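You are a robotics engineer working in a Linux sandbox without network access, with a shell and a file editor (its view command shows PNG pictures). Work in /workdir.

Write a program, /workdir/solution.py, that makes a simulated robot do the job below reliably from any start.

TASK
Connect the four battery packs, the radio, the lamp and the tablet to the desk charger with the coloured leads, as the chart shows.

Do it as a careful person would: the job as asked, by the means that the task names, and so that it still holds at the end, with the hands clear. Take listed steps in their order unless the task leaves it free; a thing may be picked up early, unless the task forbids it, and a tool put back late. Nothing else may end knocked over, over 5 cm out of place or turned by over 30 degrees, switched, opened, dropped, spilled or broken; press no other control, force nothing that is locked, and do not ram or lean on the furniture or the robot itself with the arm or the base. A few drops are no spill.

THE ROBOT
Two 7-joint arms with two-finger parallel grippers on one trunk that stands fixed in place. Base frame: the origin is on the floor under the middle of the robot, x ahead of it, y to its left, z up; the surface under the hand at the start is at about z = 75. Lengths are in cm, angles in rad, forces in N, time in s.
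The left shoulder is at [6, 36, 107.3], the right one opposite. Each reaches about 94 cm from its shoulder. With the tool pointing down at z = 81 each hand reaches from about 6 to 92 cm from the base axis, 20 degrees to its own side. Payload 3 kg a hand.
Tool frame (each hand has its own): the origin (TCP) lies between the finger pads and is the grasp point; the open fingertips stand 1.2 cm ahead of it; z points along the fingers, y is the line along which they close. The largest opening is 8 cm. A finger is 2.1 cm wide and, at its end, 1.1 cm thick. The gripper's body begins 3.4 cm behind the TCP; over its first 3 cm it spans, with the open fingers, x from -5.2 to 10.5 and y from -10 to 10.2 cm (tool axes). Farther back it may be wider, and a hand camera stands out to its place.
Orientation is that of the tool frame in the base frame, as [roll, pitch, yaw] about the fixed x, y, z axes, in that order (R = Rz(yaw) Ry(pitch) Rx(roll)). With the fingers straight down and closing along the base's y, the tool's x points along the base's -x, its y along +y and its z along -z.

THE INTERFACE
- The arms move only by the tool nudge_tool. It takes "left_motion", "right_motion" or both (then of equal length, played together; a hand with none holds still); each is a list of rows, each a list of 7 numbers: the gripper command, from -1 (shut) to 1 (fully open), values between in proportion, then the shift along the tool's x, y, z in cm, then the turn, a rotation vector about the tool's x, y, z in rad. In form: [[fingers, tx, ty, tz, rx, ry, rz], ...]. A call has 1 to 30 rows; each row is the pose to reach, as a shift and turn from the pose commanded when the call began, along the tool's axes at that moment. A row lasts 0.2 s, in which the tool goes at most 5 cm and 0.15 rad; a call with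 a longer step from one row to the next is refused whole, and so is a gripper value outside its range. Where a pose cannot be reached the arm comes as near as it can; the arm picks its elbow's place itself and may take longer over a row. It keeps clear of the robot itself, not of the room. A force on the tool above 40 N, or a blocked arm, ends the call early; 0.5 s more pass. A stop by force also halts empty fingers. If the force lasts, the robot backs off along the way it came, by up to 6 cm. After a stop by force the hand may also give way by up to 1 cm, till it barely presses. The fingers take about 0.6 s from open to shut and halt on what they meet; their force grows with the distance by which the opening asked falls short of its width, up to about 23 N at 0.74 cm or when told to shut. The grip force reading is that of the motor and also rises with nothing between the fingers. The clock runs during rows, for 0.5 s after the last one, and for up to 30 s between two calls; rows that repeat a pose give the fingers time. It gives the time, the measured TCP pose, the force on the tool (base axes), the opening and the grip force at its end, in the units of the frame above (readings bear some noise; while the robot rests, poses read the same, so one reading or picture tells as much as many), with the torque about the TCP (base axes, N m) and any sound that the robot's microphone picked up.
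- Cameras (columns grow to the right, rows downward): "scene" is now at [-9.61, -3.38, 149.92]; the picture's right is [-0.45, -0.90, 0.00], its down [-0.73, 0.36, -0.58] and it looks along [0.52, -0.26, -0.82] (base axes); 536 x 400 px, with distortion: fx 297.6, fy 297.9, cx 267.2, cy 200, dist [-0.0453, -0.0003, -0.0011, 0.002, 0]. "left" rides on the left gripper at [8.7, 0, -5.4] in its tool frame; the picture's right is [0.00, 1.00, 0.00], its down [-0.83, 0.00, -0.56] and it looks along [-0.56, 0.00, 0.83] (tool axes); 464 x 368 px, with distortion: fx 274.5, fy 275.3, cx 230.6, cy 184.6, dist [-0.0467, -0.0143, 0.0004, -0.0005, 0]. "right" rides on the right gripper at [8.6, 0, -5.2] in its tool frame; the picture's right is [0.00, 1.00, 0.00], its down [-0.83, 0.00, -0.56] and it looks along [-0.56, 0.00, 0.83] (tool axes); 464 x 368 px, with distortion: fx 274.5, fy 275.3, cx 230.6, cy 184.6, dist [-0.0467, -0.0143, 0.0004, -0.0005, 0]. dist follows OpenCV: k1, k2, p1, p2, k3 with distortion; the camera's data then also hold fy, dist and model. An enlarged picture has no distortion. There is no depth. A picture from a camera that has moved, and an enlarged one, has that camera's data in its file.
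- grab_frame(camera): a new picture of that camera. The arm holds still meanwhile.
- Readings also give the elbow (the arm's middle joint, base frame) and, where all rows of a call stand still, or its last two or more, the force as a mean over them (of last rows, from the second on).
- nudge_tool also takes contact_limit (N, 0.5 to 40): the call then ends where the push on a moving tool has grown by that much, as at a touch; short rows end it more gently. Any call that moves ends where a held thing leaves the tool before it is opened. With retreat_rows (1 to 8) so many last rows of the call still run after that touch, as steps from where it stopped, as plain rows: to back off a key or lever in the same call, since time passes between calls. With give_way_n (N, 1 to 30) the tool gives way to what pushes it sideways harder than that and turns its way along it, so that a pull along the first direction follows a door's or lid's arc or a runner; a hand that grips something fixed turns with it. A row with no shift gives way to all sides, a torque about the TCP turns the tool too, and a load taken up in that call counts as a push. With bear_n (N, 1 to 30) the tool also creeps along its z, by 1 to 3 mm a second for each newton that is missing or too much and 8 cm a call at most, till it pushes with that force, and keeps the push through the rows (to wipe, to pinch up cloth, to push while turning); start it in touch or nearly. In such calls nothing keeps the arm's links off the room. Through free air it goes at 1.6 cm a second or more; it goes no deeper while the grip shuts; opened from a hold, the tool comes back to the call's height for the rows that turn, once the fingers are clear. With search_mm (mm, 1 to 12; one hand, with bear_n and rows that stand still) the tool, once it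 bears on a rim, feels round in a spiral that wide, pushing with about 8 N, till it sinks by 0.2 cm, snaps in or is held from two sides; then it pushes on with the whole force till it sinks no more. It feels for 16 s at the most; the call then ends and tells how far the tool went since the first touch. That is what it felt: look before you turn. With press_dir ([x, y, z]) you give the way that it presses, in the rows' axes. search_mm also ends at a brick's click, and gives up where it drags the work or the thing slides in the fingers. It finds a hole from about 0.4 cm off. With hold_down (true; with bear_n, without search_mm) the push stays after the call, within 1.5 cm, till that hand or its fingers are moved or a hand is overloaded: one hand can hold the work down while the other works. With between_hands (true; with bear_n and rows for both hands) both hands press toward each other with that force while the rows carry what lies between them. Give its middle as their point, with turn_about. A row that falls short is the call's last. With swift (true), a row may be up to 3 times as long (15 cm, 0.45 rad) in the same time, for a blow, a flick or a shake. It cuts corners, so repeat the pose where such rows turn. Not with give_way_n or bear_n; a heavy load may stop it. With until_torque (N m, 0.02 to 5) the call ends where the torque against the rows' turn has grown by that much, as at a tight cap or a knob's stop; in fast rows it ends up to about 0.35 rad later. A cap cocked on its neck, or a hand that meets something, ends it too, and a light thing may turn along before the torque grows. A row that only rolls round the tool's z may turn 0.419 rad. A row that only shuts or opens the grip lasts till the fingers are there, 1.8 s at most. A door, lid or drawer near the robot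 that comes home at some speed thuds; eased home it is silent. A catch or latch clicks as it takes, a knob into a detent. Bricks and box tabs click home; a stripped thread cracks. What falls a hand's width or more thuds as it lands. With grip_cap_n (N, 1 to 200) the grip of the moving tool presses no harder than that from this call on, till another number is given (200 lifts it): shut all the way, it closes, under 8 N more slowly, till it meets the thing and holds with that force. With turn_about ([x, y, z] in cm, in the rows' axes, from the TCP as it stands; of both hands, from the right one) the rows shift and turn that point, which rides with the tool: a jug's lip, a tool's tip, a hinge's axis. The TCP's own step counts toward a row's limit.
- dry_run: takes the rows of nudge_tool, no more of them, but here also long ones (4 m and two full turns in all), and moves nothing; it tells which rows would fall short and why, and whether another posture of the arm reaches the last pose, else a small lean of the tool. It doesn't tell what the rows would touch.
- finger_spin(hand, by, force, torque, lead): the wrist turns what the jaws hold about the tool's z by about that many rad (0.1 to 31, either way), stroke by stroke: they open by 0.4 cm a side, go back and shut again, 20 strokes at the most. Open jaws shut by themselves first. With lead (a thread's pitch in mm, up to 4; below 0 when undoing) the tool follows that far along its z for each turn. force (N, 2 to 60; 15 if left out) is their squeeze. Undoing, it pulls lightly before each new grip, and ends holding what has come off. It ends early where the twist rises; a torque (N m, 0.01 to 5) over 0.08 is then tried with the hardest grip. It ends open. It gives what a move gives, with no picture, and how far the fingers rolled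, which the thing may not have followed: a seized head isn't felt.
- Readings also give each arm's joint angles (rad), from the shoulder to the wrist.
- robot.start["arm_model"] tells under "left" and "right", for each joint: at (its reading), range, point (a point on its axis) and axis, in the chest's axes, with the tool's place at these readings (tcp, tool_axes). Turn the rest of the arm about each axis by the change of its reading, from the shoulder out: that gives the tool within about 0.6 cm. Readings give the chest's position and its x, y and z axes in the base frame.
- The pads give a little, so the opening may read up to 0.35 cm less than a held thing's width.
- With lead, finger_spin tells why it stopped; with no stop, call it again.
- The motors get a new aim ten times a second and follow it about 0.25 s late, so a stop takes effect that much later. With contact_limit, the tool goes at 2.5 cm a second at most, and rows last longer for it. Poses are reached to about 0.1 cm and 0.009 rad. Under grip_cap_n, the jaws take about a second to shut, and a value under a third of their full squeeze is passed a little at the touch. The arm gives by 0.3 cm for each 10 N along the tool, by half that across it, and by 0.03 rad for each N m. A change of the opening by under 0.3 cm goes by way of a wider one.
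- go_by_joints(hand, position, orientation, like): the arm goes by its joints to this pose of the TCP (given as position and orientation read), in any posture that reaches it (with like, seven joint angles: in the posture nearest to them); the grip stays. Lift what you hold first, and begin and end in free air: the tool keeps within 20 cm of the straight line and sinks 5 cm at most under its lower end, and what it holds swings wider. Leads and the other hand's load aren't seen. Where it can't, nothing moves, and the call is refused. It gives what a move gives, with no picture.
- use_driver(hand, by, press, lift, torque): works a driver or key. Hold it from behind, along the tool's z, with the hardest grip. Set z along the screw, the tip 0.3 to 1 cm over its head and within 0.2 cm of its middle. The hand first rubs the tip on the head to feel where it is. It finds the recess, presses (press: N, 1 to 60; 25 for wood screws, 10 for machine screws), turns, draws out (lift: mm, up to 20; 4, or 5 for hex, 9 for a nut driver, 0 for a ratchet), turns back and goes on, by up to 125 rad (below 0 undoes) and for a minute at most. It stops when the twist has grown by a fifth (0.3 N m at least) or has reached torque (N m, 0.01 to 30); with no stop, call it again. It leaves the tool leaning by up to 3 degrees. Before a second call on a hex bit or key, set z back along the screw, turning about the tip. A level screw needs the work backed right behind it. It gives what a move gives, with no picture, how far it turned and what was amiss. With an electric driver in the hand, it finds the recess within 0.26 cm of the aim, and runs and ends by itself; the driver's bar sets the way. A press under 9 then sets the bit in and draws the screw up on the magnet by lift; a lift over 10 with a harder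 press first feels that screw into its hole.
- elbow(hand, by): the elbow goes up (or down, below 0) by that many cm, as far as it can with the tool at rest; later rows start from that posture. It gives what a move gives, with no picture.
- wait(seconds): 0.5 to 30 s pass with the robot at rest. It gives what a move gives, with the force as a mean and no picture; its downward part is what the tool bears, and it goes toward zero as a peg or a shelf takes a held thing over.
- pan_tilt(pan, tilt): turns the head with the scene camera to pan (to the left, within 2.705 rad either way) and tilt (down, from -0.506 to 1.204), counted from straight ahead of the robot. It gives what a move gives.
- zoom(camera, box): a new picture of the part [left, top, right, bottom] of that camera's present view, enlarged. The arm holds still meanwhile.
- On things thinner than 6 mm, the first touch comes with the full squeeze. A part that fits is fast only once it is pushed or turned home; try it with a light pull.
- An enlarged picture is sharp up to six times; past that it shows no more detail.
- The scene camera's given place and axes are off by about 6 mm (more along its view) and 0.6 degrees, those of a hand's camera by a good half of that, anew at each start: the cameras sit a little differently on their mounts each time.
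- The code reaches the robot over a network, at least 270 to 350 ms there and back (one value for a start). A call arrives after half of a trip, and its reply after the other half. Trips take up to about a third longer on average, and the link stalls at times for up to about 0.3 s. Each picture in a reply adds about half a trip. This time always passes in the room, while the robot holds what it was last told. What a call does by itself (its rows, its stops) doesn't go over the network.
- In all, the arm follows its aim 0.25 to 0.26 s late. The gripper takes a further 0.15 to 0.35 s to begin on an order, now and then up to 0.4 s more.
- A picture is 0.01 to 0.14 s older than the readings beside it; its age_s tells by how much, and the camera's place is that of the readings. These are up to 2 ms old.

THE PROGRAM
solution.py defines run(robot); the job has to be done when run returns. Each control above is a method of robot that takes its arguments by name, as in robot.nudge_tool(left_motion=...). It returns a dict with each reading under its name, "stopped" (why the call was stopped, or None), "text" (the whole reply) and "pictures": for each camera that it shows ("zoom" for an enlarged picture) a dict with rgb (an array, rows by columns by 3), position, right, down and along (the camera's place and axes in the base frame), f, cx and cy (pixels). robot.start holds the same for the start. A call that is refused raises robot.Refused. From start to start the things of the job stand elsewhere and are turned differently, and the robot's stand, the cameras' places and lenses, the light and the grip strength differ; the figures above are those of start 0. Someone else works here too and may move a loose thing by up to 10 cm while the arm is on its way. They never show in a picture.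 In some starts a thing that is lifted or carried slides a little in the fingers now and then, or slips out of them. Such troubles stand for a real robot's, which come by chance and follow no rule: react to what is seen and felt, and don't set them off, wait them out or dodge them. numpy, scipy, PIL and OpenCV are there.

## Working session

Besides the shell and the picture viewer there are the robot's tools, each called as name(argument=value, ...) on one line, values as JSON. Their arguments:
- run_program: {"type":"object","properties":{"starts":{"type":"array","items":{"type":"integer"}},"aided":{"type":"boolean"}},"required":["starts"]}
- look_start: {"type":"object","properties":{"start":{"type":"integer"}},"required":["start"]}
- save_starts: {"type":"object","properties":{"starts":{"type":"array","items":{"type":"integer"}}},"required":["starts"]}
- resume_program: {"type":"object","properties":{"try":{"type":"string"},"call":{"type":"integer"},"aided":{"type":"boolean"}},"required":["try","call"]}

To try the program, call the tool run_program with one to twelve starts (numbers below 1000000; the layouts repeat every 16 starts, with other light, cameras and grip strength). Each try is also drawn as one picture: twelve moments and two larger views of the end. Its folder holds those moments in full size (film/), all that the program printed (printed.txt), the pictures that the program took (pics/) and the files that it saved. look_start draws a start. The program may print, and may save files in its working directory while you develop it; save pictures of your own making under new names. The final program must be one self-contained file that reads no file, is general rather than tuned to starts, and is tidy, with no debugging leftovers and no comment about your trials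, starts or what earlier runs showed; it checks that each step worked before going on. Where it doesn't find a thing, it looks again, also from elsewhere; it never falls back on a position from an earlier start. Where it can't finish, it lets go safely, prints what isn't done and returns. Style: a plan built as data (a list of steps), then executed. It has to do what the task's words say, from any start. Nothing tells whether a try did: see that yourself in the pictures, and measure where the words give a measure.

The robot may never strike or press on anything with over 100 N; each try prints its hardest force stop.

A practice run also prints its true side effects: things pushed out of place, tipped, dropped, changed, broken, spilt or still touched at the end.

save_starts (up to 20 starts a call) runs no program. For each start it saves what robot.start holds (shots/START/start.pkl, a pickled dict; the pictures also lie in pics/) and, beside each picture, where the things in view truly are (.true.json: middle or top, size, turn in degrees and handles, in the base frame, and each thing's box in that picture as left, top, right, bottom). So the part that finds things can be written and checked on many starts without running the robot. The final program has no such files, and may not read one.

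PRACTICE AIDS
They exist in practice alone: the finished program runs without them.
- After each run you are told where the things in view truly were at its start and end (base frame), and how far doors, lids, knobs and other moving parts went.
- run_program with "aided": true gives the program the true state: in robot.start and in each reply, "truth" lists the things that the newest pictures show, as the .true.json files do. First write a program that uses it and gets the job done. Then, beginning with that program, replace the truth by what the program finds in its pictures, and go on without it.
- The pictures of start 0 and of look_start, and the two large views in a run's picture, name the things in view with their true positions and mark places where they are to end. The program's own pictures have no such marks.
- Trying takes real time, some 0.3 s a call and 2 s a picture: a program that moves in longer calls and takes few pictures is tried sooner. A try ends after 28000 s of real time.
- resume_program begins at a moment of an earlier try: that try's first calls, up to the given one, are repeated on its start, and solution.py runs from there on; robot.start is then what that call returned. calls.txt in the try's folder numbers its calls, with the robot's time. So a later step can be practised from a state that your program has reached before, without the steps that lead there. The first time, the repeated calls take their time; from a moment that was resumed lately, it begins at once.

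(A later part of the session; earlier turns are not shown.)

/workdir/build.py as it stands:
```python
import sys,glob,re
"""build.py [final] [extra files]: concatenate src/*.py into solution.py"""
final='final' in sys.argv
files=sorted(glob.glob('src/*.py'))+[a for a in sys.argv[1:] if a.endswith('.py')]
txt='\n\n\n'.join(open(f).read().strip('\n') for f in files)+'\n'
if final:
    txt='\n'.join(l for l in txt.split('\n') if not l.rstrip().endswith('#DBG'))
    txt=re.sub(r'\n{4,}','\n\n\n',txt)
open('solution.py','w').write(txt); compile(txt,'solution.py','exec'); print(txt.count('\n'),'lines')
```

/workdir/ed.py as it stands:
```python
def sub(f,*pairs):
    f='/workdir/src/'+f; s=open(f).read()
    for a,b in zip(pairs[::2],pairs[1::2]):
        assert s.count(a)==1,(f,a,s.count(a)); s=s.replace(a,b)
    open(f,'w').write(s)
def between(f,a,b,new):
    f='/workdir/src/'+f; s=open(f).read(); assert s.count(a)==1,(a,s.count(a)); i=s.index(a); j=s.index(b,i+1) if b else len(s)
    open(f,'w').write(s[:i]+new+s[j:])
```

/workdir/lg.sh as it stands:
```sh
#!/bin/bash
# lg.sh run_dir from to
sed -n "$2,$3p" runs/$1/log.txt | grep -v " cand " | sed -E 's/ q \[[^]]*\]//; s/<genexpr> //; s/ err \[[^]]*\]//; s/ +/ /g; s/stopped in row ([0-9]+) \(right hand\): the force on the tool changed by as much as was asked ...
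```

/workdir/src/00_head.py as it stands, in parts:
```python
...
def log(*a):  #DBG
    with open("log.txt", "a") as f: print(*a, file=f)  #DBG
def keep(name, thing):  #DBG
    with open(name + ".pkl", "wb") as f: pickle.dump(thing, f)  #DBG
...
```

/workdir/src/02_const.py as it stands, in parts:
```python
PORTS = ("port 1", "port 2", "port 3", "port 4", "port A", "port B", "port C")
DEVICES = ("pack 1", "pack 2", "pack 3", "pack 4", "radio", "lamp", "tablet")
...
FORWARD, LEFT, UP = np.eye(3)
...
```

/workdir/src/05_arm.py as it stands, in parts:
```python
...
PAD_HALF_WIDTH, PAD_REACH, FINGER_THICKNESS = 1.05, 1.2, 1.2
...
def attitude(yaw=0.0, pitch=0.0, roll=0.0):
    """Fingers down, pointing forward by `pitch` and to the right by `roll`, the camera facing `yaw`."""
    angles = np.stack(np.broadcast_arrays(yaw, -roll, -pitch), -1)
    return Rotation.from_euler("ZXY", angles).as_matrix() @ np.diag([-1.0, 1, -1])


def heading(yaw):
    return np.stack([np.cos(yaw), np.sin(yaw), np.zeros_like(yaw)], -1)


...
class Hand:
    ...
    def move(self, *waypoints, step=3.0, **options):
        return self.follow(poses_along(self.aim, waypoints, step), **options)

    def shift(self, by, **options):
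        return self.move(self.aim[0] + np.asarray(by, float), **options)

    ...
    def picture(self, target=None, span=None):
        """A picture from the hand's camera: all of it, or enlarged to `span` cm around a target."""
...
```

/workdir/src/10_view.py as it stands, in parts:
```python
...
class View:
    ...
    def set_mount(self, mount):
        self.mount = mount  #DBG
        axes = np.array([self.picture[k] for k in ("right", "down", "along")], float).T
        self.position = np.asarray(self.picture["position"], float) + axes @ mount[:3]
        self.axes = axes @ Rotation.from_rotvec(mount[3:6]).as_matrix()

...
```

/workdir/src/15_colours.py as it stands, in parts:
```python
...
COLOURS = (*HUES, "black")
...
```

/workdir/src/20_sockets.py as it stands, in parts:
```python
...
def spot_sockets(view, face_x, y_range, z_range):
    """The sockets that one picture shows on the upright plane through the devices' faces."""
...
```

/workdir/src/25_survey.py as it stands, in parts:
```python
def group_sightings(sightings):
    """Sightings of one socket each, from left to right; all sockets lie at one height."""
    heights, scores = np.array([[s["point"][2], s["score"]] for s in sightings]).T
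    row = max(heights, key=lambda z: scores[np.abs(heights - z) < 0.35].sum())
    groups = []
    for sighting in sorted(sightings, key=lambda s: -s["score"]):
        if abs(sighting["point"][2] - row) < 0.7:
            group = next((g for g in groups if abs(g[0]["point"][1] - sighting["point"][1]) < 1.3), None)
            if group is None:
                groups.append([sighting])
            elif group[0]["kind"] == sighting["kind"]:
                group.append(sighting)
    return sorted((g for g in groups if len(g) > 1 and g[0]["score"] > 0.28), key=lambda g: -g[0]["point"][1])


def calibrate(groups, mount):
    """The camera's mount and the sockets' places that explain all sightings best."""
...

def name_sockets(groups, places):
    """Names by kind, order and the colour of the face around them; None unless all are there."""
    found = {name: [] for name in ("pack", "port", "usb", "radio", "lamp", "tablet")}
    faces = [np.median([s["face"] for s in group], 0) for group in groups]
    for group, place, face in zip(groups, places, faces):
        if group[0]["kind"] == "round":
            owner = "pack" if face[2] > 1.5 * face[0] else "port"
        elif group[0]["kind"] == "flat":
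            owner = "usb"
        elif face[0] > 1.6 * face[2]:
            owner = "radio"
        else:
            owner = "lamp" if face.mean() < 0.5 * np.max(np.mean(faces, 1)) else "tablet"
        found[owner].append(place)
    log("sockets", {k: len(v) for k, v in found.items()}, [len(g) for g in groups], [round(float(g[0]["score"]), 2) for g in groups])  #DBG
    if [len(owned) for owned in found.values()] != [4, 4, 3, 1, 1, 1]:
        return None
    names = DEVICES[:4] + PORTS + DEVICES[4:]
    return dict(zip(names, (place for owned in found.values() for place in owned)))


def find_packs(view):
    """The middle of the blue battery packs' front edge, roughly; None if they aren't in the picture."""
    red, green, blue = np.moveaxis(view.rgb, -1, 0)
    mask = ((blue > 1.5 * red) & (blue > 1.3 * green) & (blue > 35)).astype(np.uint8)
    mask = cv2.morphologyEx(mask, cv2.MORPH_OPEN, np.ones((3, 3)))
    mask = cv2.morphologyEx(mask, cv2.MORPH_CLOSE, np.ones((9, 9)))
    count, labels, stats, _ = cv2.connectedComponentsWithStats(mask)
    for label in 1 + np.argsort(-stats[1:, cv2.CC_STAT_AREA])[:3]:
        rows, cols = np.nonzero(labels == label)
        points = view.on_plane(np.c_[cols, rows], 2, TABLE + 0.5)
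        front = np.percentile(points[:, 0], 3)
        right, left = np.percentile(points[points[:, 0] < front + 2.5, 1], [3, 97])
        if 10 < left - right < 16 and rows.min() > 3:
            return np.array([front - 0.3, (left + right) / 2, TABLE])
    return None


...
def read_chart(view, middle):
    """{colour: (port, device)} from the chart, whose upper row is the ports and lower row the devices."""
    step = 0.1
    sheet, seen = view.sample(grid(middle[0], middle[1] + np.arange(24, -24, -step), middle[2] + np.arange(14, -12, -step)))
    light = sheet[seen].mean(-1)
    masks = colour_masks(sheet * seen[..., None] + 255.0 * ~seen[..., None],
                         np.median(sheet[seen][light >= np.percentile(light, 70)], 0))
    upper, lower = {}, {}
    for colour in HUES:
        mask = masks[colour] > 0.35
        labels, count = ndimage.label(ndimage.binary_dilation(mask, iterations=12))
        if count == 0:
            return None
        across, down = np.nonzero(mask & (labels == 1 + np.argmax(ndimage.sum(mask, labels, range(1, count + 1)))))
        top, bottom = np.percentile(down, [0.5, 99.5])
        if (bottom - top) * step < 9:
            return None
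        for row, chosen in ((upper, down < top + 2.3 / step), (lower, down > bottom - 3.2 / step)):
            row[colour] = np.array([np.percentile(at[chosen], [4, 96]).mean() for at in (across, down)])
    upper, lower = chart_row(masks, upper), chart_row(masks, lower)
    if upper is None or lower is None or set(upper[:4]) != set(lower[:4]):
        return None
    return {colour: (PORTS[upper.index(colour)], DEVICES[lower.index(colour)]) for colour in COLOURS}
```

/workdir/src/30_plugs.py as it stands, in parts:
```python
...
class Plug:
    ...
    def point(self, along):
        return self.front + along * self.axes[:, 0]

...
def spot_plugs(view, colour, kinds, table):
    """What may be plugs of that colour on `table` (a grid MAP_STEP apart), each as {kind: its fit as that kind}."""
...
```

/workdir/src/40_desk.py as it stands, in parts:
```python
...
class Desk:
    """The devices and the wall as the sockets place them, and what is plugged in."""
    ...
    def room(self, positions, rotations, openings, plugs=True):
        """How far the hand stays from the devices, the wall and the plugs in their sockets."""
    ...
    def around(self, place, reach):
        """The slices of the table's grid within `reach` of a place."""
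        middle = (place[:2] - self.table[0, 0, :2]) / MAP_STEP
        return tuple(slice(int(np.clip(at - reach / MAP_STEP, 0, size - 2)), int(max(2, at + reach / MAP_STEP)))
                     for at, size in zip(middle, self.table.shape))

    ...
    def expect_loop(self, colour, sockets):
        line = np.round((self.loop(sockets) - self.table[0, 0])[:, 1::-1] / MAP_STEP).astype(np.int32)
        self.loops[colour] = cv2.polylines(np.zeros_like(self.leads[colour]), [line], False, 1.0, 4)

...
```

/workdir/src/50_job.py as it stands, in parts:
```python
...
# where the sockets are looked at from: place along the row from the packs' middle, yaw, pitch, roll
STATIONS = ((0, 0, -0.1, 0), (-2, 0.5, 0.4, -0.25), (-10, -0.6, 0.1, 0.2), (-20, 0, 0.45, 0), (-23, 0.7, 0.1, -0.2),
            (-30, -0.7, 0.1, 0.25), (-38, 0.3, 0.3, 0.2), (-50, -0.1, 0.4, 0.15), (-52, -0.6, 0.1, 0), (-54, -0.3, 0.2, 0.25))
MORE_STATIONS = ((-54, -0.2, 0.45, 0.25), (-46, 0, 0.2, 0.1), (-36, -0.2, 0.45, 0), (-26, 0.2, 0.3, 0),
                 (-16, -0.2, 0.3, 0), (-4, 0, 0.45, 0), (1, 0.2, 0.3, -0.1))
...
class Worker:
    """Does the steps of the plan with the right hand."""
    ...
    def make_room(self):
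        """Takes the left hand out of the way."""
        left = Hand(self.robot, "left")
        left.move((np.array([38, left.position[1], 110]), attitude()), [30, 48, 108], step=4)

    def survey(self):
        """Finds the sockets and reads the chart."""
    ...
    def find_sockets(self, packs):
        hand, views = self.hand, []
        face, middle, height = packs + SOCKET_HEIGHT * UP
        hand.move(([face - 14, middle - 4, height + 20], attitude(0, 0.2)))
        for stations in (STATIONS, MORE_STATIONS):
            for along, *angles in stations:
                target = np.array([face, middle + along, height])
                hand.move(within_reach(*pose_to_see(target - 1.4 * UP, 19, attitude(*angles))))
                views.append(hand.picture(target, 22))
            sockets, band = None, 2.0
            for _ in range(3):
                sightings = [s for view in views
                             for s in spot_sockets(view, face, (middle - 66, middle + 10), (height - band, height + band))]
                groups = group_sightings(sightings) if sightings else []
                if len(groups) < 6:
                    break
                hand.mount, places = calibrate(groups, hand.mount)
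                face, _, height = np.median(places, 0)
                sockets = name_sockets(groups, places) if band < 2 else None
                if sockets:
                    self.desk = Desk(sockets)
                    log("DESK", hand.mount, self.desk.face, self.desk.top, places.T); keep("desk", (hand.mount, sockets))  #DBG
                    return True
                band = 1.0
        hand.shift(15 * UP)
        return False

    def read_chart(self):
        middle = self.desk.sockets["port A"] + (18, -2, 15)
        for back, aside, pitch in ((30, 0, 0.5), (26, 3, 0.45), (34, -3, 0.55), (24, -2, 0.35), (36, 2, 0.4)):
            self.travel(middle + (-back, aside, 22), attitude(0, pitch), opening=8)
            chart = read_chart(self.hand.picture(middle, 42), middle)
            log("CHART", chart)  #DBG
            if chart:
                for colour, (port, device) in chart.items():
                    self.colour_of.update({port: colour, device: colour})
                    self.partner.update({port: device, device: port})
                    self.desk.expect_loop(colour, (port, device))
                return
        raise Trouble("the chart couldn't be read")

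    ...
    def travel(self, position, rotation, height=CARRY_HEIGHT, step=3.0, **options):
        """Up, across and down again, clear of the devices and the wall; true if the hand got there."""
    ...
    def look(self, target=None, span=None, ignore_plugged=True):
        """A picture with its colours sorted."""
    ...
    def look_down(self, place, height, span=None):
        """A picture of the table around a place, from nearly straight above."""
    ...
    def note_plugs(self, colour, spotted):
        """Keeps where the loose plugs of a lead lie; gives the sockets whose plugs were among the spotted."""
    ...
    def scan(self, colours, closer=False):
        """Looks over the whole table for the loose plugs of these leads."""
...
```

```bash
cd /workdir && python - <<'E'
from ed import *
sub('25_survey.py','def group_sightings(sightings):\n    """Sightings of one socket each, from left to right; all sockets lie at one height."""',
'def group_sightings(sightings, scatter):\n    """Sightings of one socket each, at most `scatter` apart, from left to right; all sockets lie at one height."""',
'''            elif group[0]["kind"] == sighting["kind"]:''','''            elif group[0]["kind"] == sighting["kind"] and np.linalg.norm(group[0]["point"] - sighting["point"]) < scatter:''')
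between('25_survey.py','def name_sockets','def find_packs','''def name_sockets(groups, places):
    """Names by kind, order and the colour of the face around them; None unless all stand out clearly."""
    counts = {"pack": 4, "port": 4, "usb": 3, "radio": 1, "lamp": 1, "tablet": 1}
    found = {owner: [] for owner in counts}
    faces = [np.median([s["face"] for s in group], 0) for group in groups]
    for group, place, face in zip(groups, places, faces):
        if group[0]["kind"] == "round":
            owner = "pack" if face[2] > 1.5 * face[0] else "port"
        elif group[0]["kind"] == "flat":
            owner = "usb"
        elif face[0] > 1.6 * face[2]:
            owner = "radio"
        else:
            owner = "lamp" if face.mean() < 0.5 * np.max(np.mean(faces, 1)) else "tablet"
        found[owner].append((sum(s["score"] for s in group), place))
    log("sockets", {k: len(v) for k, v in found.items()}, [len(g) for g in groups], [round(float(g[0]["score"]), 2) for g in groups])  #DBG
    chosen = []
    for owner, count in counts.items():
        ranked = sorted(found[owner], key=lambda socket: -socket[0])
        if len(ranked) < count or len(ranked) > count and ranked[count][0] > 0.6 * ranked[count - 1][0]:
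            return None
        row = sorted((place for _, place in ranked[:count]), key=lambda place: -place[1])
        if count > 1 and np.ptp(np.diff(row, axis=0)[:, 1]) > 0.3:
            return None
        chosen += row
    return dict(zip(DEVICES[:4] + PORTS + DEVICES[4:], chosen))


''')
between('50_job.py','STATIONS = ((0, 0, -0.1','MORE_STATIONS =','''STATIONS = ((0, 0, -0.1, 0), (-2, 0.5, 0.4, -0.25), (1, -0.2, 0.35, 0), (-10, -0.6, 0.1, 0.2), (-20, 0, 0.45, 0),
            (-23, 0.7, 0.1, -0.2), (-30, -0.7, 0.1, 0.25), (-42, -0.3, 0.35, 0.1), (-38, 0.3, 0.3, 0.2),
            (-50, -0.1, 0.4, 0.15), (-52, -0.6, 0.1, 0), (-54, -0.3, 0.2, 0.25))
''')
between('50_job.py','            sockets, band = None, 2.0','        hand.shift(15 * UP)','''            for band, scatter in ((2.0, 1.5), (1.0, 0.4), (1.0, 0.25)):
                sightings = [s for view in views
                             for s in spot_sockets(view, face, (middle - 66, middle + 10), (height - band, height + band))]
                groups = group_sightings(sightings, scatter) if sightings else []
                if len(groups) < 6:
                    break
                hand.mount, places = calibrate(groups, hand.mount)
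                face, _, height = np.median(places, 0)
                for view in views:
                    view.set_mount(hand.mount)
            else:
                sockets = name_sockets(groups, places)
                if sockets:
                    self.desk = Desk(sockets)
                    log("DESK", hand.mount, self.desk.face, self.desk.top, places.T); keep("desk", (hand.mount, sockets))  #DBG
                    return True
''')
sub('50_job.py','''        middle = self.desk.sockets["port A"] + (18, -2, 15)
        for back, aside, pitch in ((30, 0, 0.5), (26, 3, 0.45), (34, -3, 0.55), (24, -2, 0.35), (36, 2, 0.4)):
            self.travel(middle + (-back, aside, 22), attitude(0, pitch), opening=8)
            chart = read_chart(self.hand.picture(middle, 42), middle)
''','''        for back, aside, pitch in ((30, 0, 0.5), (28, 6, 0.45), (32, -6, 0.55), (34, -12, 0.5), (34, 12, 0.5), (24, 0, 0.35)):
            middle = self.desk.sockets["port A"] + (18, aside - 1, 15)
            self.travel(middle + (-back, 0, 22), attitude(0, pitch), opening=8)
            chart = read_chart(self.hand.picture(middle, 54), middle)
''')
sub('25_survey.py','np.arange(24, -24, -step)','np.arange(28, -28, -step)')
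E
cat > xp_base.py <<'E'
import glob, json
def cached_worker(robot):
    w = Worker(robot); f = robot.start["pictures"]["right"]["f"]
    for d in sorted(glob.glob("/workdir/runs/*/desk.pkl")):
        d = d[:-9]
        if abs(json.load(open(d + "/pics/000_right.json"))["f"] - f) < 1e-6:
            w.hand.mount, sockets = pickle.load(open(d + "/desk.pkl", "rb")); w.desk = Desk(sockets); log("CACHE", d); break
    chart = {'red': ('port 4', 'pack 3'), 'orange': ('port A', 'lamp'), 'yellow': ('port 3', 'pack 4'), 'green': ('port C', 'tablet'), 'blue': ('port 2', 'pack 1'), 'purple': ('port B', 'radio'), 'black': ('port 1', 'pack 2')}
    w.make_room()
    if w.desk is None: w.survey()
    else:
        for colour, (port, device) in chart.items():
            w.colour_of.update({port: colour, device: colour}); w.partner.update({port: device, device: port}); w.desk.expect_loop(colour, (port, device))
    return w
E
cat > xp1.py <<'E'
def press_drag(w, point, yaw, pitch, by, force):
    hand, desk = w.hand, w.desk
    rot = attitude(yaw, pitch)
    low = rot @ np.array([PAD_HALF_WIDTH if pitch > 0.02 else 0, 0, PAD_REACH])
    pos = point - low
    log("room", desk.room(pos, rot, 0.0), "low", low)
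    w.travel(pos + 3 * UP, rot, opening=0)
    hand.move(pos + 0.8 * UP, step=1, rest=1)
    hand.move(pos - 0.3 * UP, step=0.12, contact_limit=2)
    log("  touched", hand.position - pos)
    hand.shift(by, step=0.5, bear_n=force, press_dir=[float(v) for v in -UP @ hand.rotation])
    w.look(point + by, 12)
    hand.shift(3 * UP, step=0.7)

def run(robot):
    w = cached_worker(robot); desk = w.desk
    w.read_chart()
    def see():
        place = np.array([desk.face - 13, desk.wall + 14, desk.top])
        view = w.look_down(place, 30)
        w.note_plugs("purple", spot_plugs(view, "purple", ["flat", "small"], desk.table[:, desk.around(place, 21)[1]]))
        log("WALL", [(s, round(float(p.middle[1] - desk.wall), 1), round(float(p.middle[0] - desk.face), 1), round(float(p.yaw), 2)) for s, p in w.lying.items()])
    see()
    for socket, yaw, pitch, force in (("port B", -1.2, 0.0, 4), ("radio", -1.5, 0.3, 4), ("port B", 0, 0.3, 2.5)):
        p = w.lying[socket]
        if desk.room(p.middle + 1.7 * UP, attitude(yaw, pitch), 0.0) < 0.2:
            pitch = 0.35
        press_drag(w, p.middle + 0.45 * UP, yaw, pitch, np.array([-2.0, 7, 0]), force)
        see()
    p = w.lying["radio"]
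    press_drag(w, p.point(-4.3) * (1, 1, 0) + (desk.top + 0.42) * UP, p.yaw - 0.6, 0.0, -6 * heading(p.yaw) + 2 * LEFT, 4)
    see()
E
python build.py xp_base.py xp1.py; python -c "
import json;print(json.load(open('/workdir/runs/016_start5/pics/000_right.json')))"
```

```text
1420 lines
{'position': [34.48, -50.99, 106.73], 'right': [0.0007, 1.0, 0.001], 'down': [0.8267, -0.0012, 0.5627], 'along': [0.5627, 0.0004, -0.8267], 'f': 274.5, 'cx': 230.6, 'cy': 184.6, 'fy': 275.3, 'dist': [-0.0467, -0.0143, 0.0004, -0.0005, 0], 'model': 'radial', 'age_s': 0.1}
```

run_program(starts=[2,5,7])

```text
start 2: the program crashed; ended at 26 s after 13 calls; force stops 0; side effects: none; picture: runs/017_start2/film.png
truly, at the start (base frame, cm): yellow charging lead middle [48.9, 5.9, 75.2]; yellow barrel plug middle [60.7, 9.4, 75.5], turned -85.0 degrees; yellow barrel plug middle [61.1, 4.6, 75.5], turned -85.0 degrees; black charging lead middle [56.6, 0.9, 75.2]; black barrel plug middle [69.1, 2.8, 75.5], turned -106.0 degrees; black barrel plug middle [67.8, -1.9, 75.5], turned -106.0 degrees; red charging lead middle [57.1, -18.4, 75.2]; red barrel plug middle [66.8, -10.9, 75.5], turned -64.0 degrees; red barrel plug middle [69.0, -15.2, 75.5], turned -64.0 degrees; blue charging lead middle [56.5, -33.5, 75.6]; blue barrel plug middle [66.7, -26.7, 75.5], turned -72.0 degrees; blue barrel plug middle [68.2, -31.3, 75.5], turned -72.0 degrees; green charging lead middle [50.0, -29.6, 75.2]; green flat plug middle [61.7, -33.3, 75.4], turned -118.0 degrees; green small plug middle [59.3, -37.4, 75.4], turned -118.0 degrees; orange charging lead middle [45.2, -42.3, 75.2]
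truly, at the end (base frame, cm): yellow charging lead middle [48.9, 5.9, 75.2]; yellow barrel plug middle [60.7, 9.4, 75.5], turned -85.0 degrees; yellow barrel plug middle [61.1, 4.6, 75.5], turned -85.0 degrees; black charging lead middle [56.6, 0.9, 75.2]; black barrel plug middle [69.1, 2.8, 75.5], turned -106.0 degrees; black barrel plug middle [67.8, -1.9, 75.5], turned -106.0 degrees; red charging lead middle [57.1, -18.4, 75.2]; red barrel plug middle [66.8, -10.9, 75.5], turned -64.0 degrees; red barrel plug middle [69.0, -15.2, 75.5], turned -64.0 degrees; blue charging lead middle [56.5, -33.5, 75.6]; blue barrel plug middle [66.7, -26.7, 75.5], turned -72.0 degrees; blue barrel plug middle [68.2, -31.3, 75.5], turned -72.0 degrees; green charging lead middle [50.0, -29.6, 75.2]; green flat plug middle [61.7, -33.3, 75.4], turned -118.0 degrees; green small plug middle [59.3, -37.4, 75.4], turned -118.0 degrees; orange charging lead middle [45.2, -42.3, 75.2]
Traceback (most recent call last):
  File "solution.py", line 1405, in run
    w.read_chart()
    ~~~~~~~~~~~~^^
  File "solution.py", line 969, in read_chart
    raise Trouble("the chart couldn't be read")
<run_path>.Trouble: the chart couldn't be read

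start 5: the program crashed; ended at 34 s after 13 calls; force stops 2, the hardest at 48 N; side effects: none; picture: runs/017_start5/film.png
truly, at the start (base frame, cm): yellow charging lead middle [33.9, -7.7, 75.2]; yellow barrel plug middle [46.2, -8.1, 75.6], turned -106.0 degrees; yellow barrel plug middle [45.0, -13.0, 75.6], turned -99.0 degrees; black charging lead middle [47.1, -8.5, 75.2]; black barrel plug middle [58.5, -3.6, 75.5], turned -78.0 degrees; black barrel plug middle [59.4, -8.3, 75.5], turned -78.0 degrees; red charging lead middle [45.7, -16.5, 75.2]; red barrel plug middle [57.7, -13.8, 75.5], turned -89.0 degrees; red barrel plug middle [57.8, -18.6, 75.5], turned -89.0 degrees; blue charging lead middle [40.7, -25.0, 75.2]; blue barrel plug middle [52.4, -28.8, 75.5], turned -120.0 degrees; blue barrel plug middle [50.0, -33.0, 75.5], turned -120.0 degrees; green charging lead middle [41.6, -48.5, 75.2]; green flat plug middle [52.2, -42.2, 75.4], turned -70.0 degrees; green small plug middle [53.7, -46.7, 75.4], turned -70.0 degrees; orange charging lead middle [46.1, -56.1, 75.2]
truly, at the end (base frame, cm): yellow charging lead middle [33.9, -7.7, 75.2]; yellow barrel plug middle [46.2, -8.1, 75.6], turned -106.0 degrees; yellow barrel plug middle [45.0, -13.0, 75.6], turned -99.0 degrees; black charging lead middle [47.1, -8.5, 75.2]; black barrel plug middle [58.5, -3.6, 75.5], turned -78.0 degrees; black barrel plug middle [59.4, -8.3, 75.5], turned -78.0 degrees; red charging lead middle [45.7, -16.5, 75.2]; red barrel plug middle [57.7, -13.8, 75.5], turned -89.0 degrees; red barrel plug middle [57.8, -18.6, 75.5], turned -89.0 degrees; blue charging lead middle [40.7, -25.0, 75.2]; blue barrel plug middle [52.4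, -28.8, 75.5], turned -120.0 degrees; blue barrel plug middle [50.0, -33.0, 75.5], turned -120.0 degrees; green charging lead middle [41.6, -48.5, 75.2]; green flat plug middle [52.2, -42.2, 75.4], turned -70.0 degrees; green small plug middle [53.7, -46.7, 75.4], turned -70.0 degrees; orange charging lead middle [46.1, -56.1, 75.2]
Traceback (most recent call last):
  File "solution.py", line 1413, in run
    p = w.lying[socket]
        ~~~~~~~^^^^^^^^
KeyError: 'radio'

start 7: the program ran to its end; ended at 90 s after 39 calls; force stops 8, the hardest at 59 N; side effects: none; picture: runs/017_start7/film.png
truly, at the start (base frame, cm): yellow charging lead middle [46.7, 17.2, 75.4]; yellow barrel plug middle [57.7, 23.3, 75.5], turned -69.0 degrees; yellow barrel plug middle [58.5, 18.6, 75.5], turned -75.0 degrees; black charging lead middle [45.7, 8.6, 75.4]; black barrel plug middle [57.7, 7.4, 75.5], turned -104.0 degrees; black barrel plug middle [56.7, 2.7, 75.5], turned -106.0 degrees; red charging lead middle [40.8, -5.6, 75.2]; red barrel plug middle [52.3, -2.3, 75.5], turned -84.0 degrees; red barrel plug middle [53.1, -4.8, 75.5], turned -80.0 degrees; blue charging lead middle [40.7, -11.0, 75.4]; blue barrel plug middle [53.1, -10.5, 75.5], turned -97.0 degrees; blue barrel plug middle [52.2, -15.1, 75.5], turned -101.0 degrees; green charging lead middle [41.9, -18.4, 75.2]; green flat plug middle [54.1, -20.4, 75.4], turned -110.0 degrees; green small plug middle [52.3, -24.8, 75.4], turned -110.0 degrees; orange charging lead middle [46.5, -28.3, 75.2]
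truly, at the end (base frame, cm): yellow charging lead middle [46.7, 17.2, 75.4]; yellow barrel plug middle [57.7, 23.3, 75.5], turned -69.0 degrees; yellow barrel plug middle [58.5, 18.6, 75.5], turned -75.0 degrees; black charging lead middle [45.7, 8.6, 75.4]; black barrel plug middle [57.7, 7.4, 75.5], turned -104.0 degrees; black barrel plug middle [56.7, 2.7, 75.5], turned -106.0 degrees; red charging lead middle [40.8, -5.6, 75.2]; red barrel plug middle [52.3, -2.3, 75.5], turned -84.0 degrees; red barrel plug middle [53.1, -4.8, 75.5], turned -80.0 degrees; blue charging lead middle [40.7, -11.0, 75.4]; blue barrel plug middle [53.1, -10.5, 75.5], turned -97.0 degrees; blue barrel plug middle [52.2, -15.1, 75.5], turned -101.0 degrees; green charging lead middle [41.9, -18.4, 75.2]; green flat plug middle [54.1, -20.4, 75.4], turned -110.0 degrees; green small plug middle [52.3, -24.8, 75.4], turned -110.0 degrees; orange charging lead middle [46.5, -28.3, 75.2]
```

```bash
cd /workdir; for s in 2 7; do grep "WALL\|CHART\|room\|touched" runs/017_start$s/log.txt | cut -c1-150; done; ./lg.sh 017_start5 1 200 220 | grep -v found
```

```text
    5s make_room [ 30.03  47.87 107.99] [0. 0. 0.] err [ 0.03 -0.13 -0.01] F [0.2, 0.6, -0.1] w 8.02 q [0.1, -1.1, -0.5, 2.8, -0.4, 1.4, -0.0]  
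CHART None
CHART None
CHART None
CHART None
CHART None
CHART None
    4s make_room [ 30.02  48.07 108.04] [0. 0. 0.] err [0.02 0.07 0.04] F [-0.4, 0.0, 0.9] w 8.01 q [0.2, -1.1, -0.5, 2.8, -0.5, 1.4, -0.0]  
CHART None
CHART {'red': ('port 4', 'pack 3'), 'orange': ('port A', 'lamp'), 'yellow': ('port 3', 'pack 4'), 'green': ('port C', 'tablet'), 'blue': ('port 2', 'p
WALL [('port B', 29.0, -13.7, -0.0), ('radio', 24.1, -13.7, -0.0)]
room 3.2690053793675062 low [ 0.   0.  -1.2]
  touched [ 0.05  0.12 -0.05]
WALL [('port B', 29.9, -13.9, 0.01), ('radio', 24.6, -13.8, -0.0)]
room 3.6447952563702657 low [-0.05  0.65 -1.46]
  touched [-0.2   0.18 -0.04]
WALL [('port B', 32.3, -14.3, 0.14), ('radio', 24.9, -14.0, 0.01)]
room 10.01686518037522 low [-0.65  0.   -1.46]
  touched [-0.13 -0.02 -0.08]
WALL [('port B', 32.6, -14.3, 0.22), ('radio', 24.3, -13.7, 0.01)]
room 8.167948971555973 low [ 0.   0.  -1.2]
  touched [0.69 0.58 3.9 ]
WALL [('port B', 32.8, -14.2, 0.21), ('radio', 24.5, -13.6, 0.01)]
CACHE /workdir/runs/016_start0
 4s make_room [30.25 47.92 107.87] [-0. 0. -0.] F [0.2, 0.8, 0.0] w 7.99 
 8s read_chart [44.35 -28.14 115.84] [-0. 0. 0.5] F [-0.7, 0.3, -0.3] w 8.0 
 PIC 0 read_chart
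CHART {'red': ('port 4', 'pack 3'), 'orange': ('port A', 'lamp'), 'yellow': ('port 3', 'pack 4'), 'green': ('port C', 'tablet'), 'blue': ('port 2', 'pack 1'), 'purple': ('port B', 'radio'), 'black': ('port 1', 'pack 2')}
 13s look_down [44.74 -55.67 97.78] [0. -0. -0.25] F [0.0, 0.7, -0.9] w 8.0 
 PIC 1 look
TINT [96.06 98.79 93.66]
WALL [('port B', 4.3, -1.7, 0.45)]
room -3.380695562145931 low [-0.21 0.54 -1.49]
 20s press_drag [55. -64.7 84.16] [-1.2 0. 0.34] F [-2.5, -0.5, 3.2] w 1.42 STOP 19 the force on the tool passed its limit at 40 N (the readings are from after th 
 22s press_drag [55.78 -64.55 82.89] [-1.15 -0.13 0.34] F [-0.9, 0.4, 1.8] w 0.0 STOP 5 the force on the tool passed its limit at 48 N (the readings are from after the 
 23s press_drag [55.53 -64.89 83.12] [-1.16 -0.11 0.34] F [-0.4, -0.1, 1.9] w 0.0 TOUCH 1 
 touched [0.46 0.98 5.71]
 27s press_drag [53.62 -57.91 81.51] [-1.16 -0.11 0.34] F [-0.2, 0.2, 1.1] w 0.0 
 PIC 2 look
 30s press_drag [53.47 -57.96 84.43] [-1.16 -0.1 0.34] F [0.6, -0.3, 0.4] w 0.0 
 34s look_down [44.74 -55.67 97.8] [-0. -0. -0.25] F [0.1, -0.7, 0.1] w 8.0 
 PIC 3 look
WALL [('port B', 4.3, -1.7, 0.45)]
```

```bash
cd /workdir && python - <<'E'
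import json,glob
for d in sorted(glob.glob('runs/016*')+glob.glob('runs/017*')+glob.glob('runs/015*')):
    j=json.load(open(d+'/pics/000_right.json')); k=json.load(open(d+'/pics/000_scene.json')); print(d,j['position'],j['f'],j['cx'],k['position'],k['f'])
E
sed -i 's|f = robot.start\["pictures"\]\["right"\]\["f"\]|f = np.r_[robot.start["pictures"]["right"]["position"], robot.start["pictures"]["scene"]["along"]]|; s|if abs(json.load(open(d + "/pics/000_right.json"))\["f"\] - f) < 1e-6:|if os.path.exists(d + "/pics/000_right.json") and np.abs(np.r_[json.load(open(d + "/pics/000_right.json"))["position"], json.load(open(d + "/pics/000_scene.json"))["along"]] - f).max() < 0.011:|; s|import glob, json|import glob, json, os|' xp_base.py; cat xp_base.py | head -8
```

```text
runs/015_start0 [33.76, -45.71, 111.3] 274.5 230.6 [-9.61, -3.38, 149.92] 297.6
runs/015_start16 [32.93, -51.4, 111.12] 274.5 230.6 [-9.23, -2.99, 150.12] 238.4
runs/015_start32 [32.43, -53.14, 109.98] 274.5 230.6 [-9.51, -3.32, 149.99] 298.7
runs/015_start48 [25.16, -38.56, 115.95] 274.5 230.6 [-10.0, -3.79, 149.76] 253.9
runs/016_start0 [33.76, -45.71, 111.3] 274.5 230.6 [-9.61, -3.38, 149.92] 297.6
runs/016_start2 [28.92, -35.09, 107.98] 274.5 230.6 [-8.53, -2.57, 150.86] 246.7
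runs/016_start5 [34.48, -50.99, 106.73] 274.5 230.6 [-9.93, -4.22, 150.09] 284.3
runs/016_start7 [38.65, -34.7, 109.13] 274.5 230.6 [-8.63, -1.77, 150.4] 248.7
runs/017_start2 [28.92, -35.09, 107.98] 274.5 230.6 [-8.53, -2.57, 150.86] 246.7
runs/017_start5 [34.48, -50.99, 106.73] 274.5 230.6 [-9.93, -4.22, 150.09] 284.3
runs/017_start7 [38.65, -34.7, 109.13] 274.5 230.6 [-8.63, -1.77, 150.4] 248.7
import glob, json, os
def cached_worker(robot):
    w = Worker(robot); f = np.r_[robot.start["pictures"]["right"]["position"], robot.start["pictures"]["scene"]["along"]]
    for d in sorted(glob.glob("/workdir/runs/*/desk.pkl")):
        d = d[:-9]
        if os.path.exists(d + "/pics/000_right.json") and np.abs(np.r_[json.load(open(d + "/pics/000_right.json"))["position"], json.load(open(d + "/pics/000_scene.json"))["along"]] - f).max() < 0.011:
            w.hand.mount, sockets = pickle.load(open(d + "/desk.pkl", "rb")); w.desk = Desk(sockets); log("CACHE", d); break
    chart = {'red': ('port 4', 'pack 3'), 'orange': ('port A', 'lamp'), 'yellow': ('port 3', 'pack 4'), 'green': ('port C', 'tablet'), 'blue': ('port 2', 'pack 1'), 'purple': ('port B', 'radio'), 'black': ('port 1', 'pack 2')}
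```

```bash
cd /workdir && python build.py xp_base.py xp1.py
```

```text
1420 lines
```

run_program(starts=[2,5,7])

```text
start 2: the program ran to its end; ended at 97 s after 37 calls; force stops 5, the hardest at 47 N; side effects: none; picture: runs/018_start2/film.png
truly, at the start (base frame, cm): yellow charging lead middle [48.9, 5.9, 75.2]; yellow barrel plug middle [60.7, 9.4, 75.5], turned -85.0 degrees; yellow barrel plug middle [61.1, 4.6, 75.5], turned -85.0 degrees; black charging lead middle [56.6, 0.9, 75.2]; black barrel plug middle [69.1, 2.8, 75.5], turned -106.0 degrees; black barrel plug middle [67.8, -1.9, 75.5], turned -106.0 degrees; red charging lead middle [57.1, -18.4, 75.2]; red barrel plug middle [66.8, -10.9, 75.5], turned -64.0 degrees; red barrel plug middle [69.0, -15.2, 75.5], turned -64.0 degrees; blue charging lead middle [56.5, -33.5, 75.6]; blue barrel plug middle [66.7, -26.7, 75.5], turned -72.0 degrees; blue barrel plug middle [68.2, -31.3, 75.5], turned -72.0 degrees; green charging lead middle [50.0, -29.6, 75.2]; green flat plug middle [61.7, -33.3, 75.4], turned -118.0 degrees; green small plug middle [59.3, -37.4, 75.4], turned -118.0 degrees; orange charging lead middle [45.2, -42.3, 75.2]
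truly, at the end (base frame, cm): yellow charging lead middle [48.9, 5.9, 75.2]; yellow barrel plug middle [60.7, 9.4, 75.5], turned -85.0 degrees; yellow barrel plug middle [61.1, 4.6, 75.5], turned -85.0 degrees; black charging lead middle [56.6, 0.9, 75.2]; black barrel plug middle [69.1, 2.8, 75.5], turned -106.0 degrees; black barrel plug middle [67.8, -1.9, 75.5], turned -106.0 degrees; red charging lead middle [57.1, -18.4, 75.2]; red barrel plug middle [66.8, -10.9, 75.5], turned -64.0 degrees; red barrel plug middle [69.0, -15.2, 75.5], turned -64.0 degrees; blue charging lead middle [56.5, -33.5, 75.6]; blue barrel plug middle [66.7, -26.7, 75.5], turned -72.0 degrees; blue barrel plug middle [68.2, -31.3, 75.5], turned -72.0 degrees; green charging lead middle [50.0, -29.6, 75.2]; green flat plug middle [61.7, -33.3, 75.4], turned -118.0 degrees; green small plug middle [59.3, -37.4, 75.4], turned -118.0 degrees; orange charging lead middle [45.2, -42.3, 75.2]

start 5: the program ran to its end; ended at 89 s after 37 calls; force stops 6, the hardest at 46 N; side effects: none; picture: runs/018_start5/film.png
truly, at the start (base frame, cm): yellow charging lead middle [33.9, -7.7, 75.2]; yellow barrel plug middle [46.2, -8.1, 75.6], turned -106.0 degrees; yellow barrel plug middle [45.0, -13.0, 75.6], turned -99.0 degrees; black charging lead middle [47.1, -8.5, 75.2]; black barrel plug middle [58.5, -3.6, 75.5], turned -78.0 degrees; black barrel plug middle [59.4, -8.3, 75.5], turned -78.0 degrees; red charging lead middle [45.7, -16.5, 75.2]; red barrel plug middle [57.7, -13.8, 75.5], turned -89.0 degrees; red barrel plug middle [57.8, -18.6, 75.5], turned -89.0 degrees; blue charging lead middle [40.7, -25.0, 75.2]; blue barrel plug middle [52.4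, -28.8, 75.5], turned -120.0 degrees; blue barrel plug middle [50.0, -33.0, 75.5], turned -120.0 degrees; green charging lead middle [41.6, -48.5, 75.2]; green flat plug middle [52.2, -42.2, 75.4], turned -70.0 degrees; green small plug middle [53.7, -46.7, 75.4], turned -70.0 degrees; orange charging lead middle [46.1, -56.1, 75.2]
truly, at the end (base frame, cm): yellow charging lead middle [33.9, -7.7, 75.2]; yellow barrel plug middle [46.2, -8.1, 75.6], turned -106.0 degrees; yellow barrel plug middle [45.0, -13.0, 75.6], turned -99.0 degrees; black charging lead middle [47.1, -8.5, 75.2]; black barrel plug middle [58.5, -3.6, 75.5], turned -78.0 degrees; black barrel plug middle [59.4, -8.3, 75.5], turned -78.0 degrees; red charging lead middle [45.7, -16.5, 75.2]; red barrel plug middle [57.7, -13.8, 75.5], turned -89.0 degrees; red barrel plug middle [57.8, -18.6, 75.5], turned -89.0 degrees; blue charging lead middle [40.7, -25.0, 75.2]; blue barrel plug middle [52.4, -28.8, 75.5], turned -120.0 degrees; blue barrel plug middle [50.0, -33.0, 75.5], turned -120.0 degrees; green charging lead middle [41.6, -48.5, 75.2]; green flat plug middle [52.2, -42.2, 75.4], turned -70.0 degrees; green small plug middle [53.7, -46.7, 75.4], turned -70.0 degrees; orange charging lead middle [46.1, -56.1, 75.2]

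start 7: the program ran to its end; ended at 92 s after 37 calls; force stops 1, the hardest at 40 N; side effects: none; picture: runs/018_start7/film.png
truly, at the start (base frame, cm): yellow charging lead middle [46.7, 17.2, 75.4]; yellow barrel plug middle [57.7, 23.3, 75.5], turned -69.0 degrees; yellow barrel plug middle [58.5, 18.6, 75.5], turned -75.0 degrees; black charging lead middle [45.7, 8.6, 75.4]; black barrel plug middle [57.7, 7.4, 75.5], turned -104.0 degrees; black barrel plug middle [56.7, 2.7, 75.5], turned -106.0 degrees; red charging lead middle [40.8, -5.6, 75.2]; red barrel plug middle [52.3, -2.3, 75.5], turned -84.0 degrees; red barrel plug middle [53.1, -4.8, 75.5], turned -80.0 degrees; blue charging lead middle [40.7, -11.0, 75.4]; blue barrel plug middle [53.1, -10.5, 75.5], turned -97.0 degrees; blue barrel plug middle [52.2, -15.1, 75.5], turned -101.0 degrees; green charging lead middle [41.9, -18.4, 75.2]; green flat plug middle [54.1, -20.4, 75.4], turned -110.0 degrees; green small plug middle [52.3, -24.8, 75.4], turned -110.0 degrees; orange charging lead middle [46.5, -28.3, 75.2]
truly, at the end (base frame, cm): yellow charging lead middle [46.7, 17.2, 75.4]; yellow barrel plug middle [57.7, 23.3, 75.5], turned -69.0 degrees; yellow barrel plug middle [58.5, 18.6, 75.5], turned -75.0 degrees; black charging lead middle [45.7, 8.6, 75.4]; black barrel plug middle [57.7, 7.4, 75.5], turned -104.0 degrees; black barrel plug middle [56.7, 2.7, 75.5], turned -106.0 degrees; red charging lead middle [40.8, -5.6, 75.2]; red barrel plug middle [52.3, -2.3, 75.5], turned -84.0 degrees; red barrel plug middle [53.1, -4.8, 75.5], turned -80.0 degrees; blue charging lead middle [40.7, -11.0, 75.4]; blue barrel plug middle [53.1, -10.5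, 75.5], turned -97.0 degrees; blue barrel plug middle [52.2, -15.1, 75.5], turned -101.0 degrees; green charging lead middle [41.9, -18.4, 75.2]; green flat plug middle [54.1, -20.4, 75.4], turned -110.0 degrees; green small plug middle [52.3, -24.8, 75.4], turned -110.0 degrees; orange charging lead middle [46.4, -28.0, 75.2]
```

```bash
cd /workdir; for s in 2 7; do grep "CACHE\|WALL\|CHART\|^room\|touched" runs/018_start$s/log.txt | cut -c1-110; done; ./lg.sh 018_start5 1 200 260 | grep -v "found\|CHART"
```

```text
CACHE /workdir/runs/016_start2
CHART {'red': ('port 4', 'pack 3'), 'orange': ('port A', 'lamp'), 'yellow': ('port 3', 'pack 4'), 'green': ('p
WALL [('port B', 10.5, -3.4, -0.22), ('radio', 5.8, -4.4, -0.22)]
room -2.5640801619518925 low [-0.21  0.54 -1.49]
  touched [0.38 0.16 6.09]
WALL [('port B', 10.6, -3.4, -0.21), ('radio', 5.9, -4.4, -0.22)]
room -2.373306673871596 low [-0.04  0.57 -1.49]
  touched [0.58 0.04 3.18]
WALL [('port B', 10.5, -3.3, -0.22), ('radio', 5.8, -4.4, -0.22)]
room 0.2845367044922824 low [-0.65  0.   -1.46]
  touched [-0.04 -0.03 -0.04]
WALL [('port B', 12.9, -3.8, -0.08), ('radio', 5.8, -4.4, -0.22)]
room -2.9411103610404865 low [ 0.   0.  -1.2]
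  touched [0.48 1.75 2.99]
WALL [('port B', 12.9, -3.8, -0.08), ('radio', 5.9, -4.4, -0.22)]
CACHE /workdir/runs/016_start7
CHART {'red': ('port 4', 'pack 3'), 'orange': ('port A', 'lamp'), 'yellow': ('port 3', 'pack 4'), 'green': ('p
WALL [('port B', 14.6, -18.1, -0.0), ('radio', 9.8, -18.1, -0.02)]
room 7.154140494132868 low [ 0.   0.  -1.2]
  touched [-0.02 -0.03 -0.14]
WALL [('port B', 15.2, -18.1, 0.02), ('radio', 9.8, -18.1, -0.02)]
room 5.348192850276021 low [-0.05  0.65 -1.46]
  touched [-0.07 -0.05 -0.1 ]
WALL [('port B', 17.9, -18.6, 0.21), ('radio', 10.4, -18.1, 0.02)]
room 7.720661773238433 low [-0.65  0.   -1.46]
  touched [-0.06  0.01 -0.09]
WALL [('port B', 18.9, -18.9, 0.31), ('radio', 10.4, -18.2, 0.03)]
room 0.07350484089698739 low [ 0.   0.  -1.2]
  touched [1.09 3.81 6.88]
WALL [('port B', 18.9, -18.9, 0.31), ('radio', 10.4, -18.2, 0.03)]
CACHE /workdir/runs/016_start5
 4s make_room [30.26 47.94 107.88] [-0. 0. -0.] F [0.1, 0.9, -0.1] w 7.99 
 8s read_chart [49.4 -33.05 115.83] [0. -0. 0.5] F [0.1, -0.2, -0.9] w 8.0 
 PIC 0 read_chart
 13s look_down [49.76 -60.63 97.83] [0. -0. -0.25] F [-0.3, 0.2, 0.5] w 8.0 
 PIC 1 look
TINT [94.63 96.62 91.63]
WALL [('port B', 9.1, -6.6, 0.45), ('radio', 4.8, -4.6, 0.44)]
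room -1.0443148375404476 low [-0.21 0.54 -1.49]
 19s press_drag [54.81 -66.17 80.85] [-1.2 -0.02 0.34] F [-0.1, -0.1, -0.1] w 1.41 STOP 18 the force on the tool passed its limit at 40 N (the readings are from after th 
 21s press_drag [54.86 -66.3 78.96] [-1.2 -0.07 0.33] F [-1.4, -1.2, 0.0] w 0.01 STOP 4 the force on the tool passed its limit at 40 N (the readings are from after the 
 22s press_drag [54.86 -66.35 78.94] [-1.2 -0.06 0.33] F [0.3, -0.2, 0.0] w 0.01 TOUCH 3 
 touched [-0.29 -0.33 1.47]
 26s press_drag [52.66 -59.27 78.01] [-1.2 -0.08 0.33] F [-6.6, -1.0, 3.4] w 0.01 
 PIC 2 look
 29s press_drag [52.24 -59.39 80.29] [-1.2 -0.04 0.33] F [-14.4, -1.4, -10.2] w 0.01 
 34s look_down [50.09 -60.48 98.41] [-0. -0. -0.23] F [-0.1, 0.7, 0.1] w 7.99 
 PIC 3 look
WALL [('port B', 9.1, -6.6, 0.44), ('radio', 4.8, -4.6, 0.44)]
room -2.361074347154954 low [-0.04 0.57 -1.49]
 40s press_drag [56.84 -70.33 81.85] [-1.5 -0. 0.34] F [0.3, -1.2, 0.1] w 1.42 STOP 20 the force on the tool passed its limit at 40 N (the readings are from after th 
 42s press_drag [57.28 -70.46 80.57] [-1.48 -0.12 0.33] F [-8.6, 3.6, 33.9] w 0.02 
 44s press_drag [57.22 -70.69 80.46] [-1.48 -0.14 0.33] F [-1.2, -1.5, -1.2] w 0.02 TOUCH 2 
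 touched [0.29 -0.3 3.01]
 48s press_drag [54.86 -64.71 79.13] [-1.56 -0.14 0.28] F [-4.6, -25.1, 1.1] w 0.02 
 PIC 4 look
 50s press_drag [54.99 -64.01 81.69] [-1.53 -0.12 0.32] F [-4.7, -13.1, -2.8] w 0.02 
 55s look_down [49.83 -59.84 98.01] [0.04 0.01 -0.25] F [0.2, -0.7, 0.6] w 7.96 
 PIC 5 look
WALL [('port B', 9.1, -6.6, 0.44), ('radio', 4.8, -4.6, 0.43)]
room -1.0632238557444111 low [-0.57 0. -1.49]
 60s press_drag [55.73 -64.92 81.06] [-0.02 0.08 0.35] F [-1.5, 19.3, 10.2] w 0.01 
 61s press_drag [55.67 -65.09 80.68] [-0.02 0.1 0.35] F [0.7, 2.0, 0.7] w 0.01 STOP 2 the force on the tool passed its limit at 40 N (the readings are from after the 
 62s press_drag [55.69 -64.98 80.68] [-0.01 0.08 0.35] F [-0.4, 2.2, -0.1] w 0.01 TOUCH 1 
 touched [0.22 0.49 3.21]
 66s press_drag [53.65 -57.99 79.07] [-0.01 0.08 0.35] F [0.1, 0.4, -0.5] w 0.01 
 PIC 6 look
 69s press_drag [53.72 -57.9 82.16] [-0.01 0.08 0.35] F [0.7, 0.4, 0.8] w 0.01 
 72s look_down [49.68 -60.98 97.78] [0. -0. -0.25] F [0.6, -0.2, 0.5] w 7.99 
 PIC 7 look
WALL [('port B', 9.1, -6.6, 0.44), ('radio', 4.8, -4.6, 0.44)]
room -6.921714081700145 low [0. 0. -1.2]
 77s press_drag [54.35 -64.35 82.51] [-0.16 0. -0.] F [-1.7, 2.4, -0.1] w 1.35 STOP 11 the force on the tool passed its limit at 40 N (the readings are from after th 
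 78s press_drag [54.57 -64.98 81.71] [-0.17 0.09 0.04] F [-1.4, 4.7, 1.0] w 0.0 STOP 4 the force on the tool passed its limit at 46 N (the readings are from after the 
 80s press_drag [54.6 -64.89 81.69] [-0.17 0.07 0.03] F [0.4, 3.3, 0.9] w 0.0 TOUCH 3 
 touched [0.51 6.25 5.02]
 83s press_drag [49.39 -65. 80.83] [-0.14 0.09 0.02] F [5.7, 10.3, 2.5] w 0.0 
 PIC 8 look
 86s press_drag [49. -64.87 83.25] [-0.16 0.06 0.01] F [1.0, 15.4, -8.7] w 0.0 
 89s look_down [49.35 -61.15 98.33] [-0.01 0.01 -0.24] F [0.7, 0.7, -0.1] w 7.98 
 PIC 9 look
WALL [('port B', 9.1, -6.6, 0.44), ('radio', 4.8, -4.6, 0.43)]
```

```bash
cd /workdir && cat > xp2.py <<'E'
def run(robot):
    w = Worker(robot); w.make_room(); w.survey(); desk = w.desk
    n = len(w.scan(COLOURS)); log("SCAN", n, w.hand.reply["time_s"])
    keep("state", ({s: (p.colour, p.kind, p.front, p.axes, p.match) for s, p in w.lying.items()}, desk.leads))
    log("WALL", [(s, round(float(p.middle[1] - desk.wall), 1), round(float(p.middle[0] - desk.face), 1), round(float(p.yaw), 2)) for s, p in w.lying.items() if p.colour in ("purple", "orange")], "min match", min(p.match for p in w.lying.values()))
E
python build.py xp2.py
```

```text
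1377 lines
```

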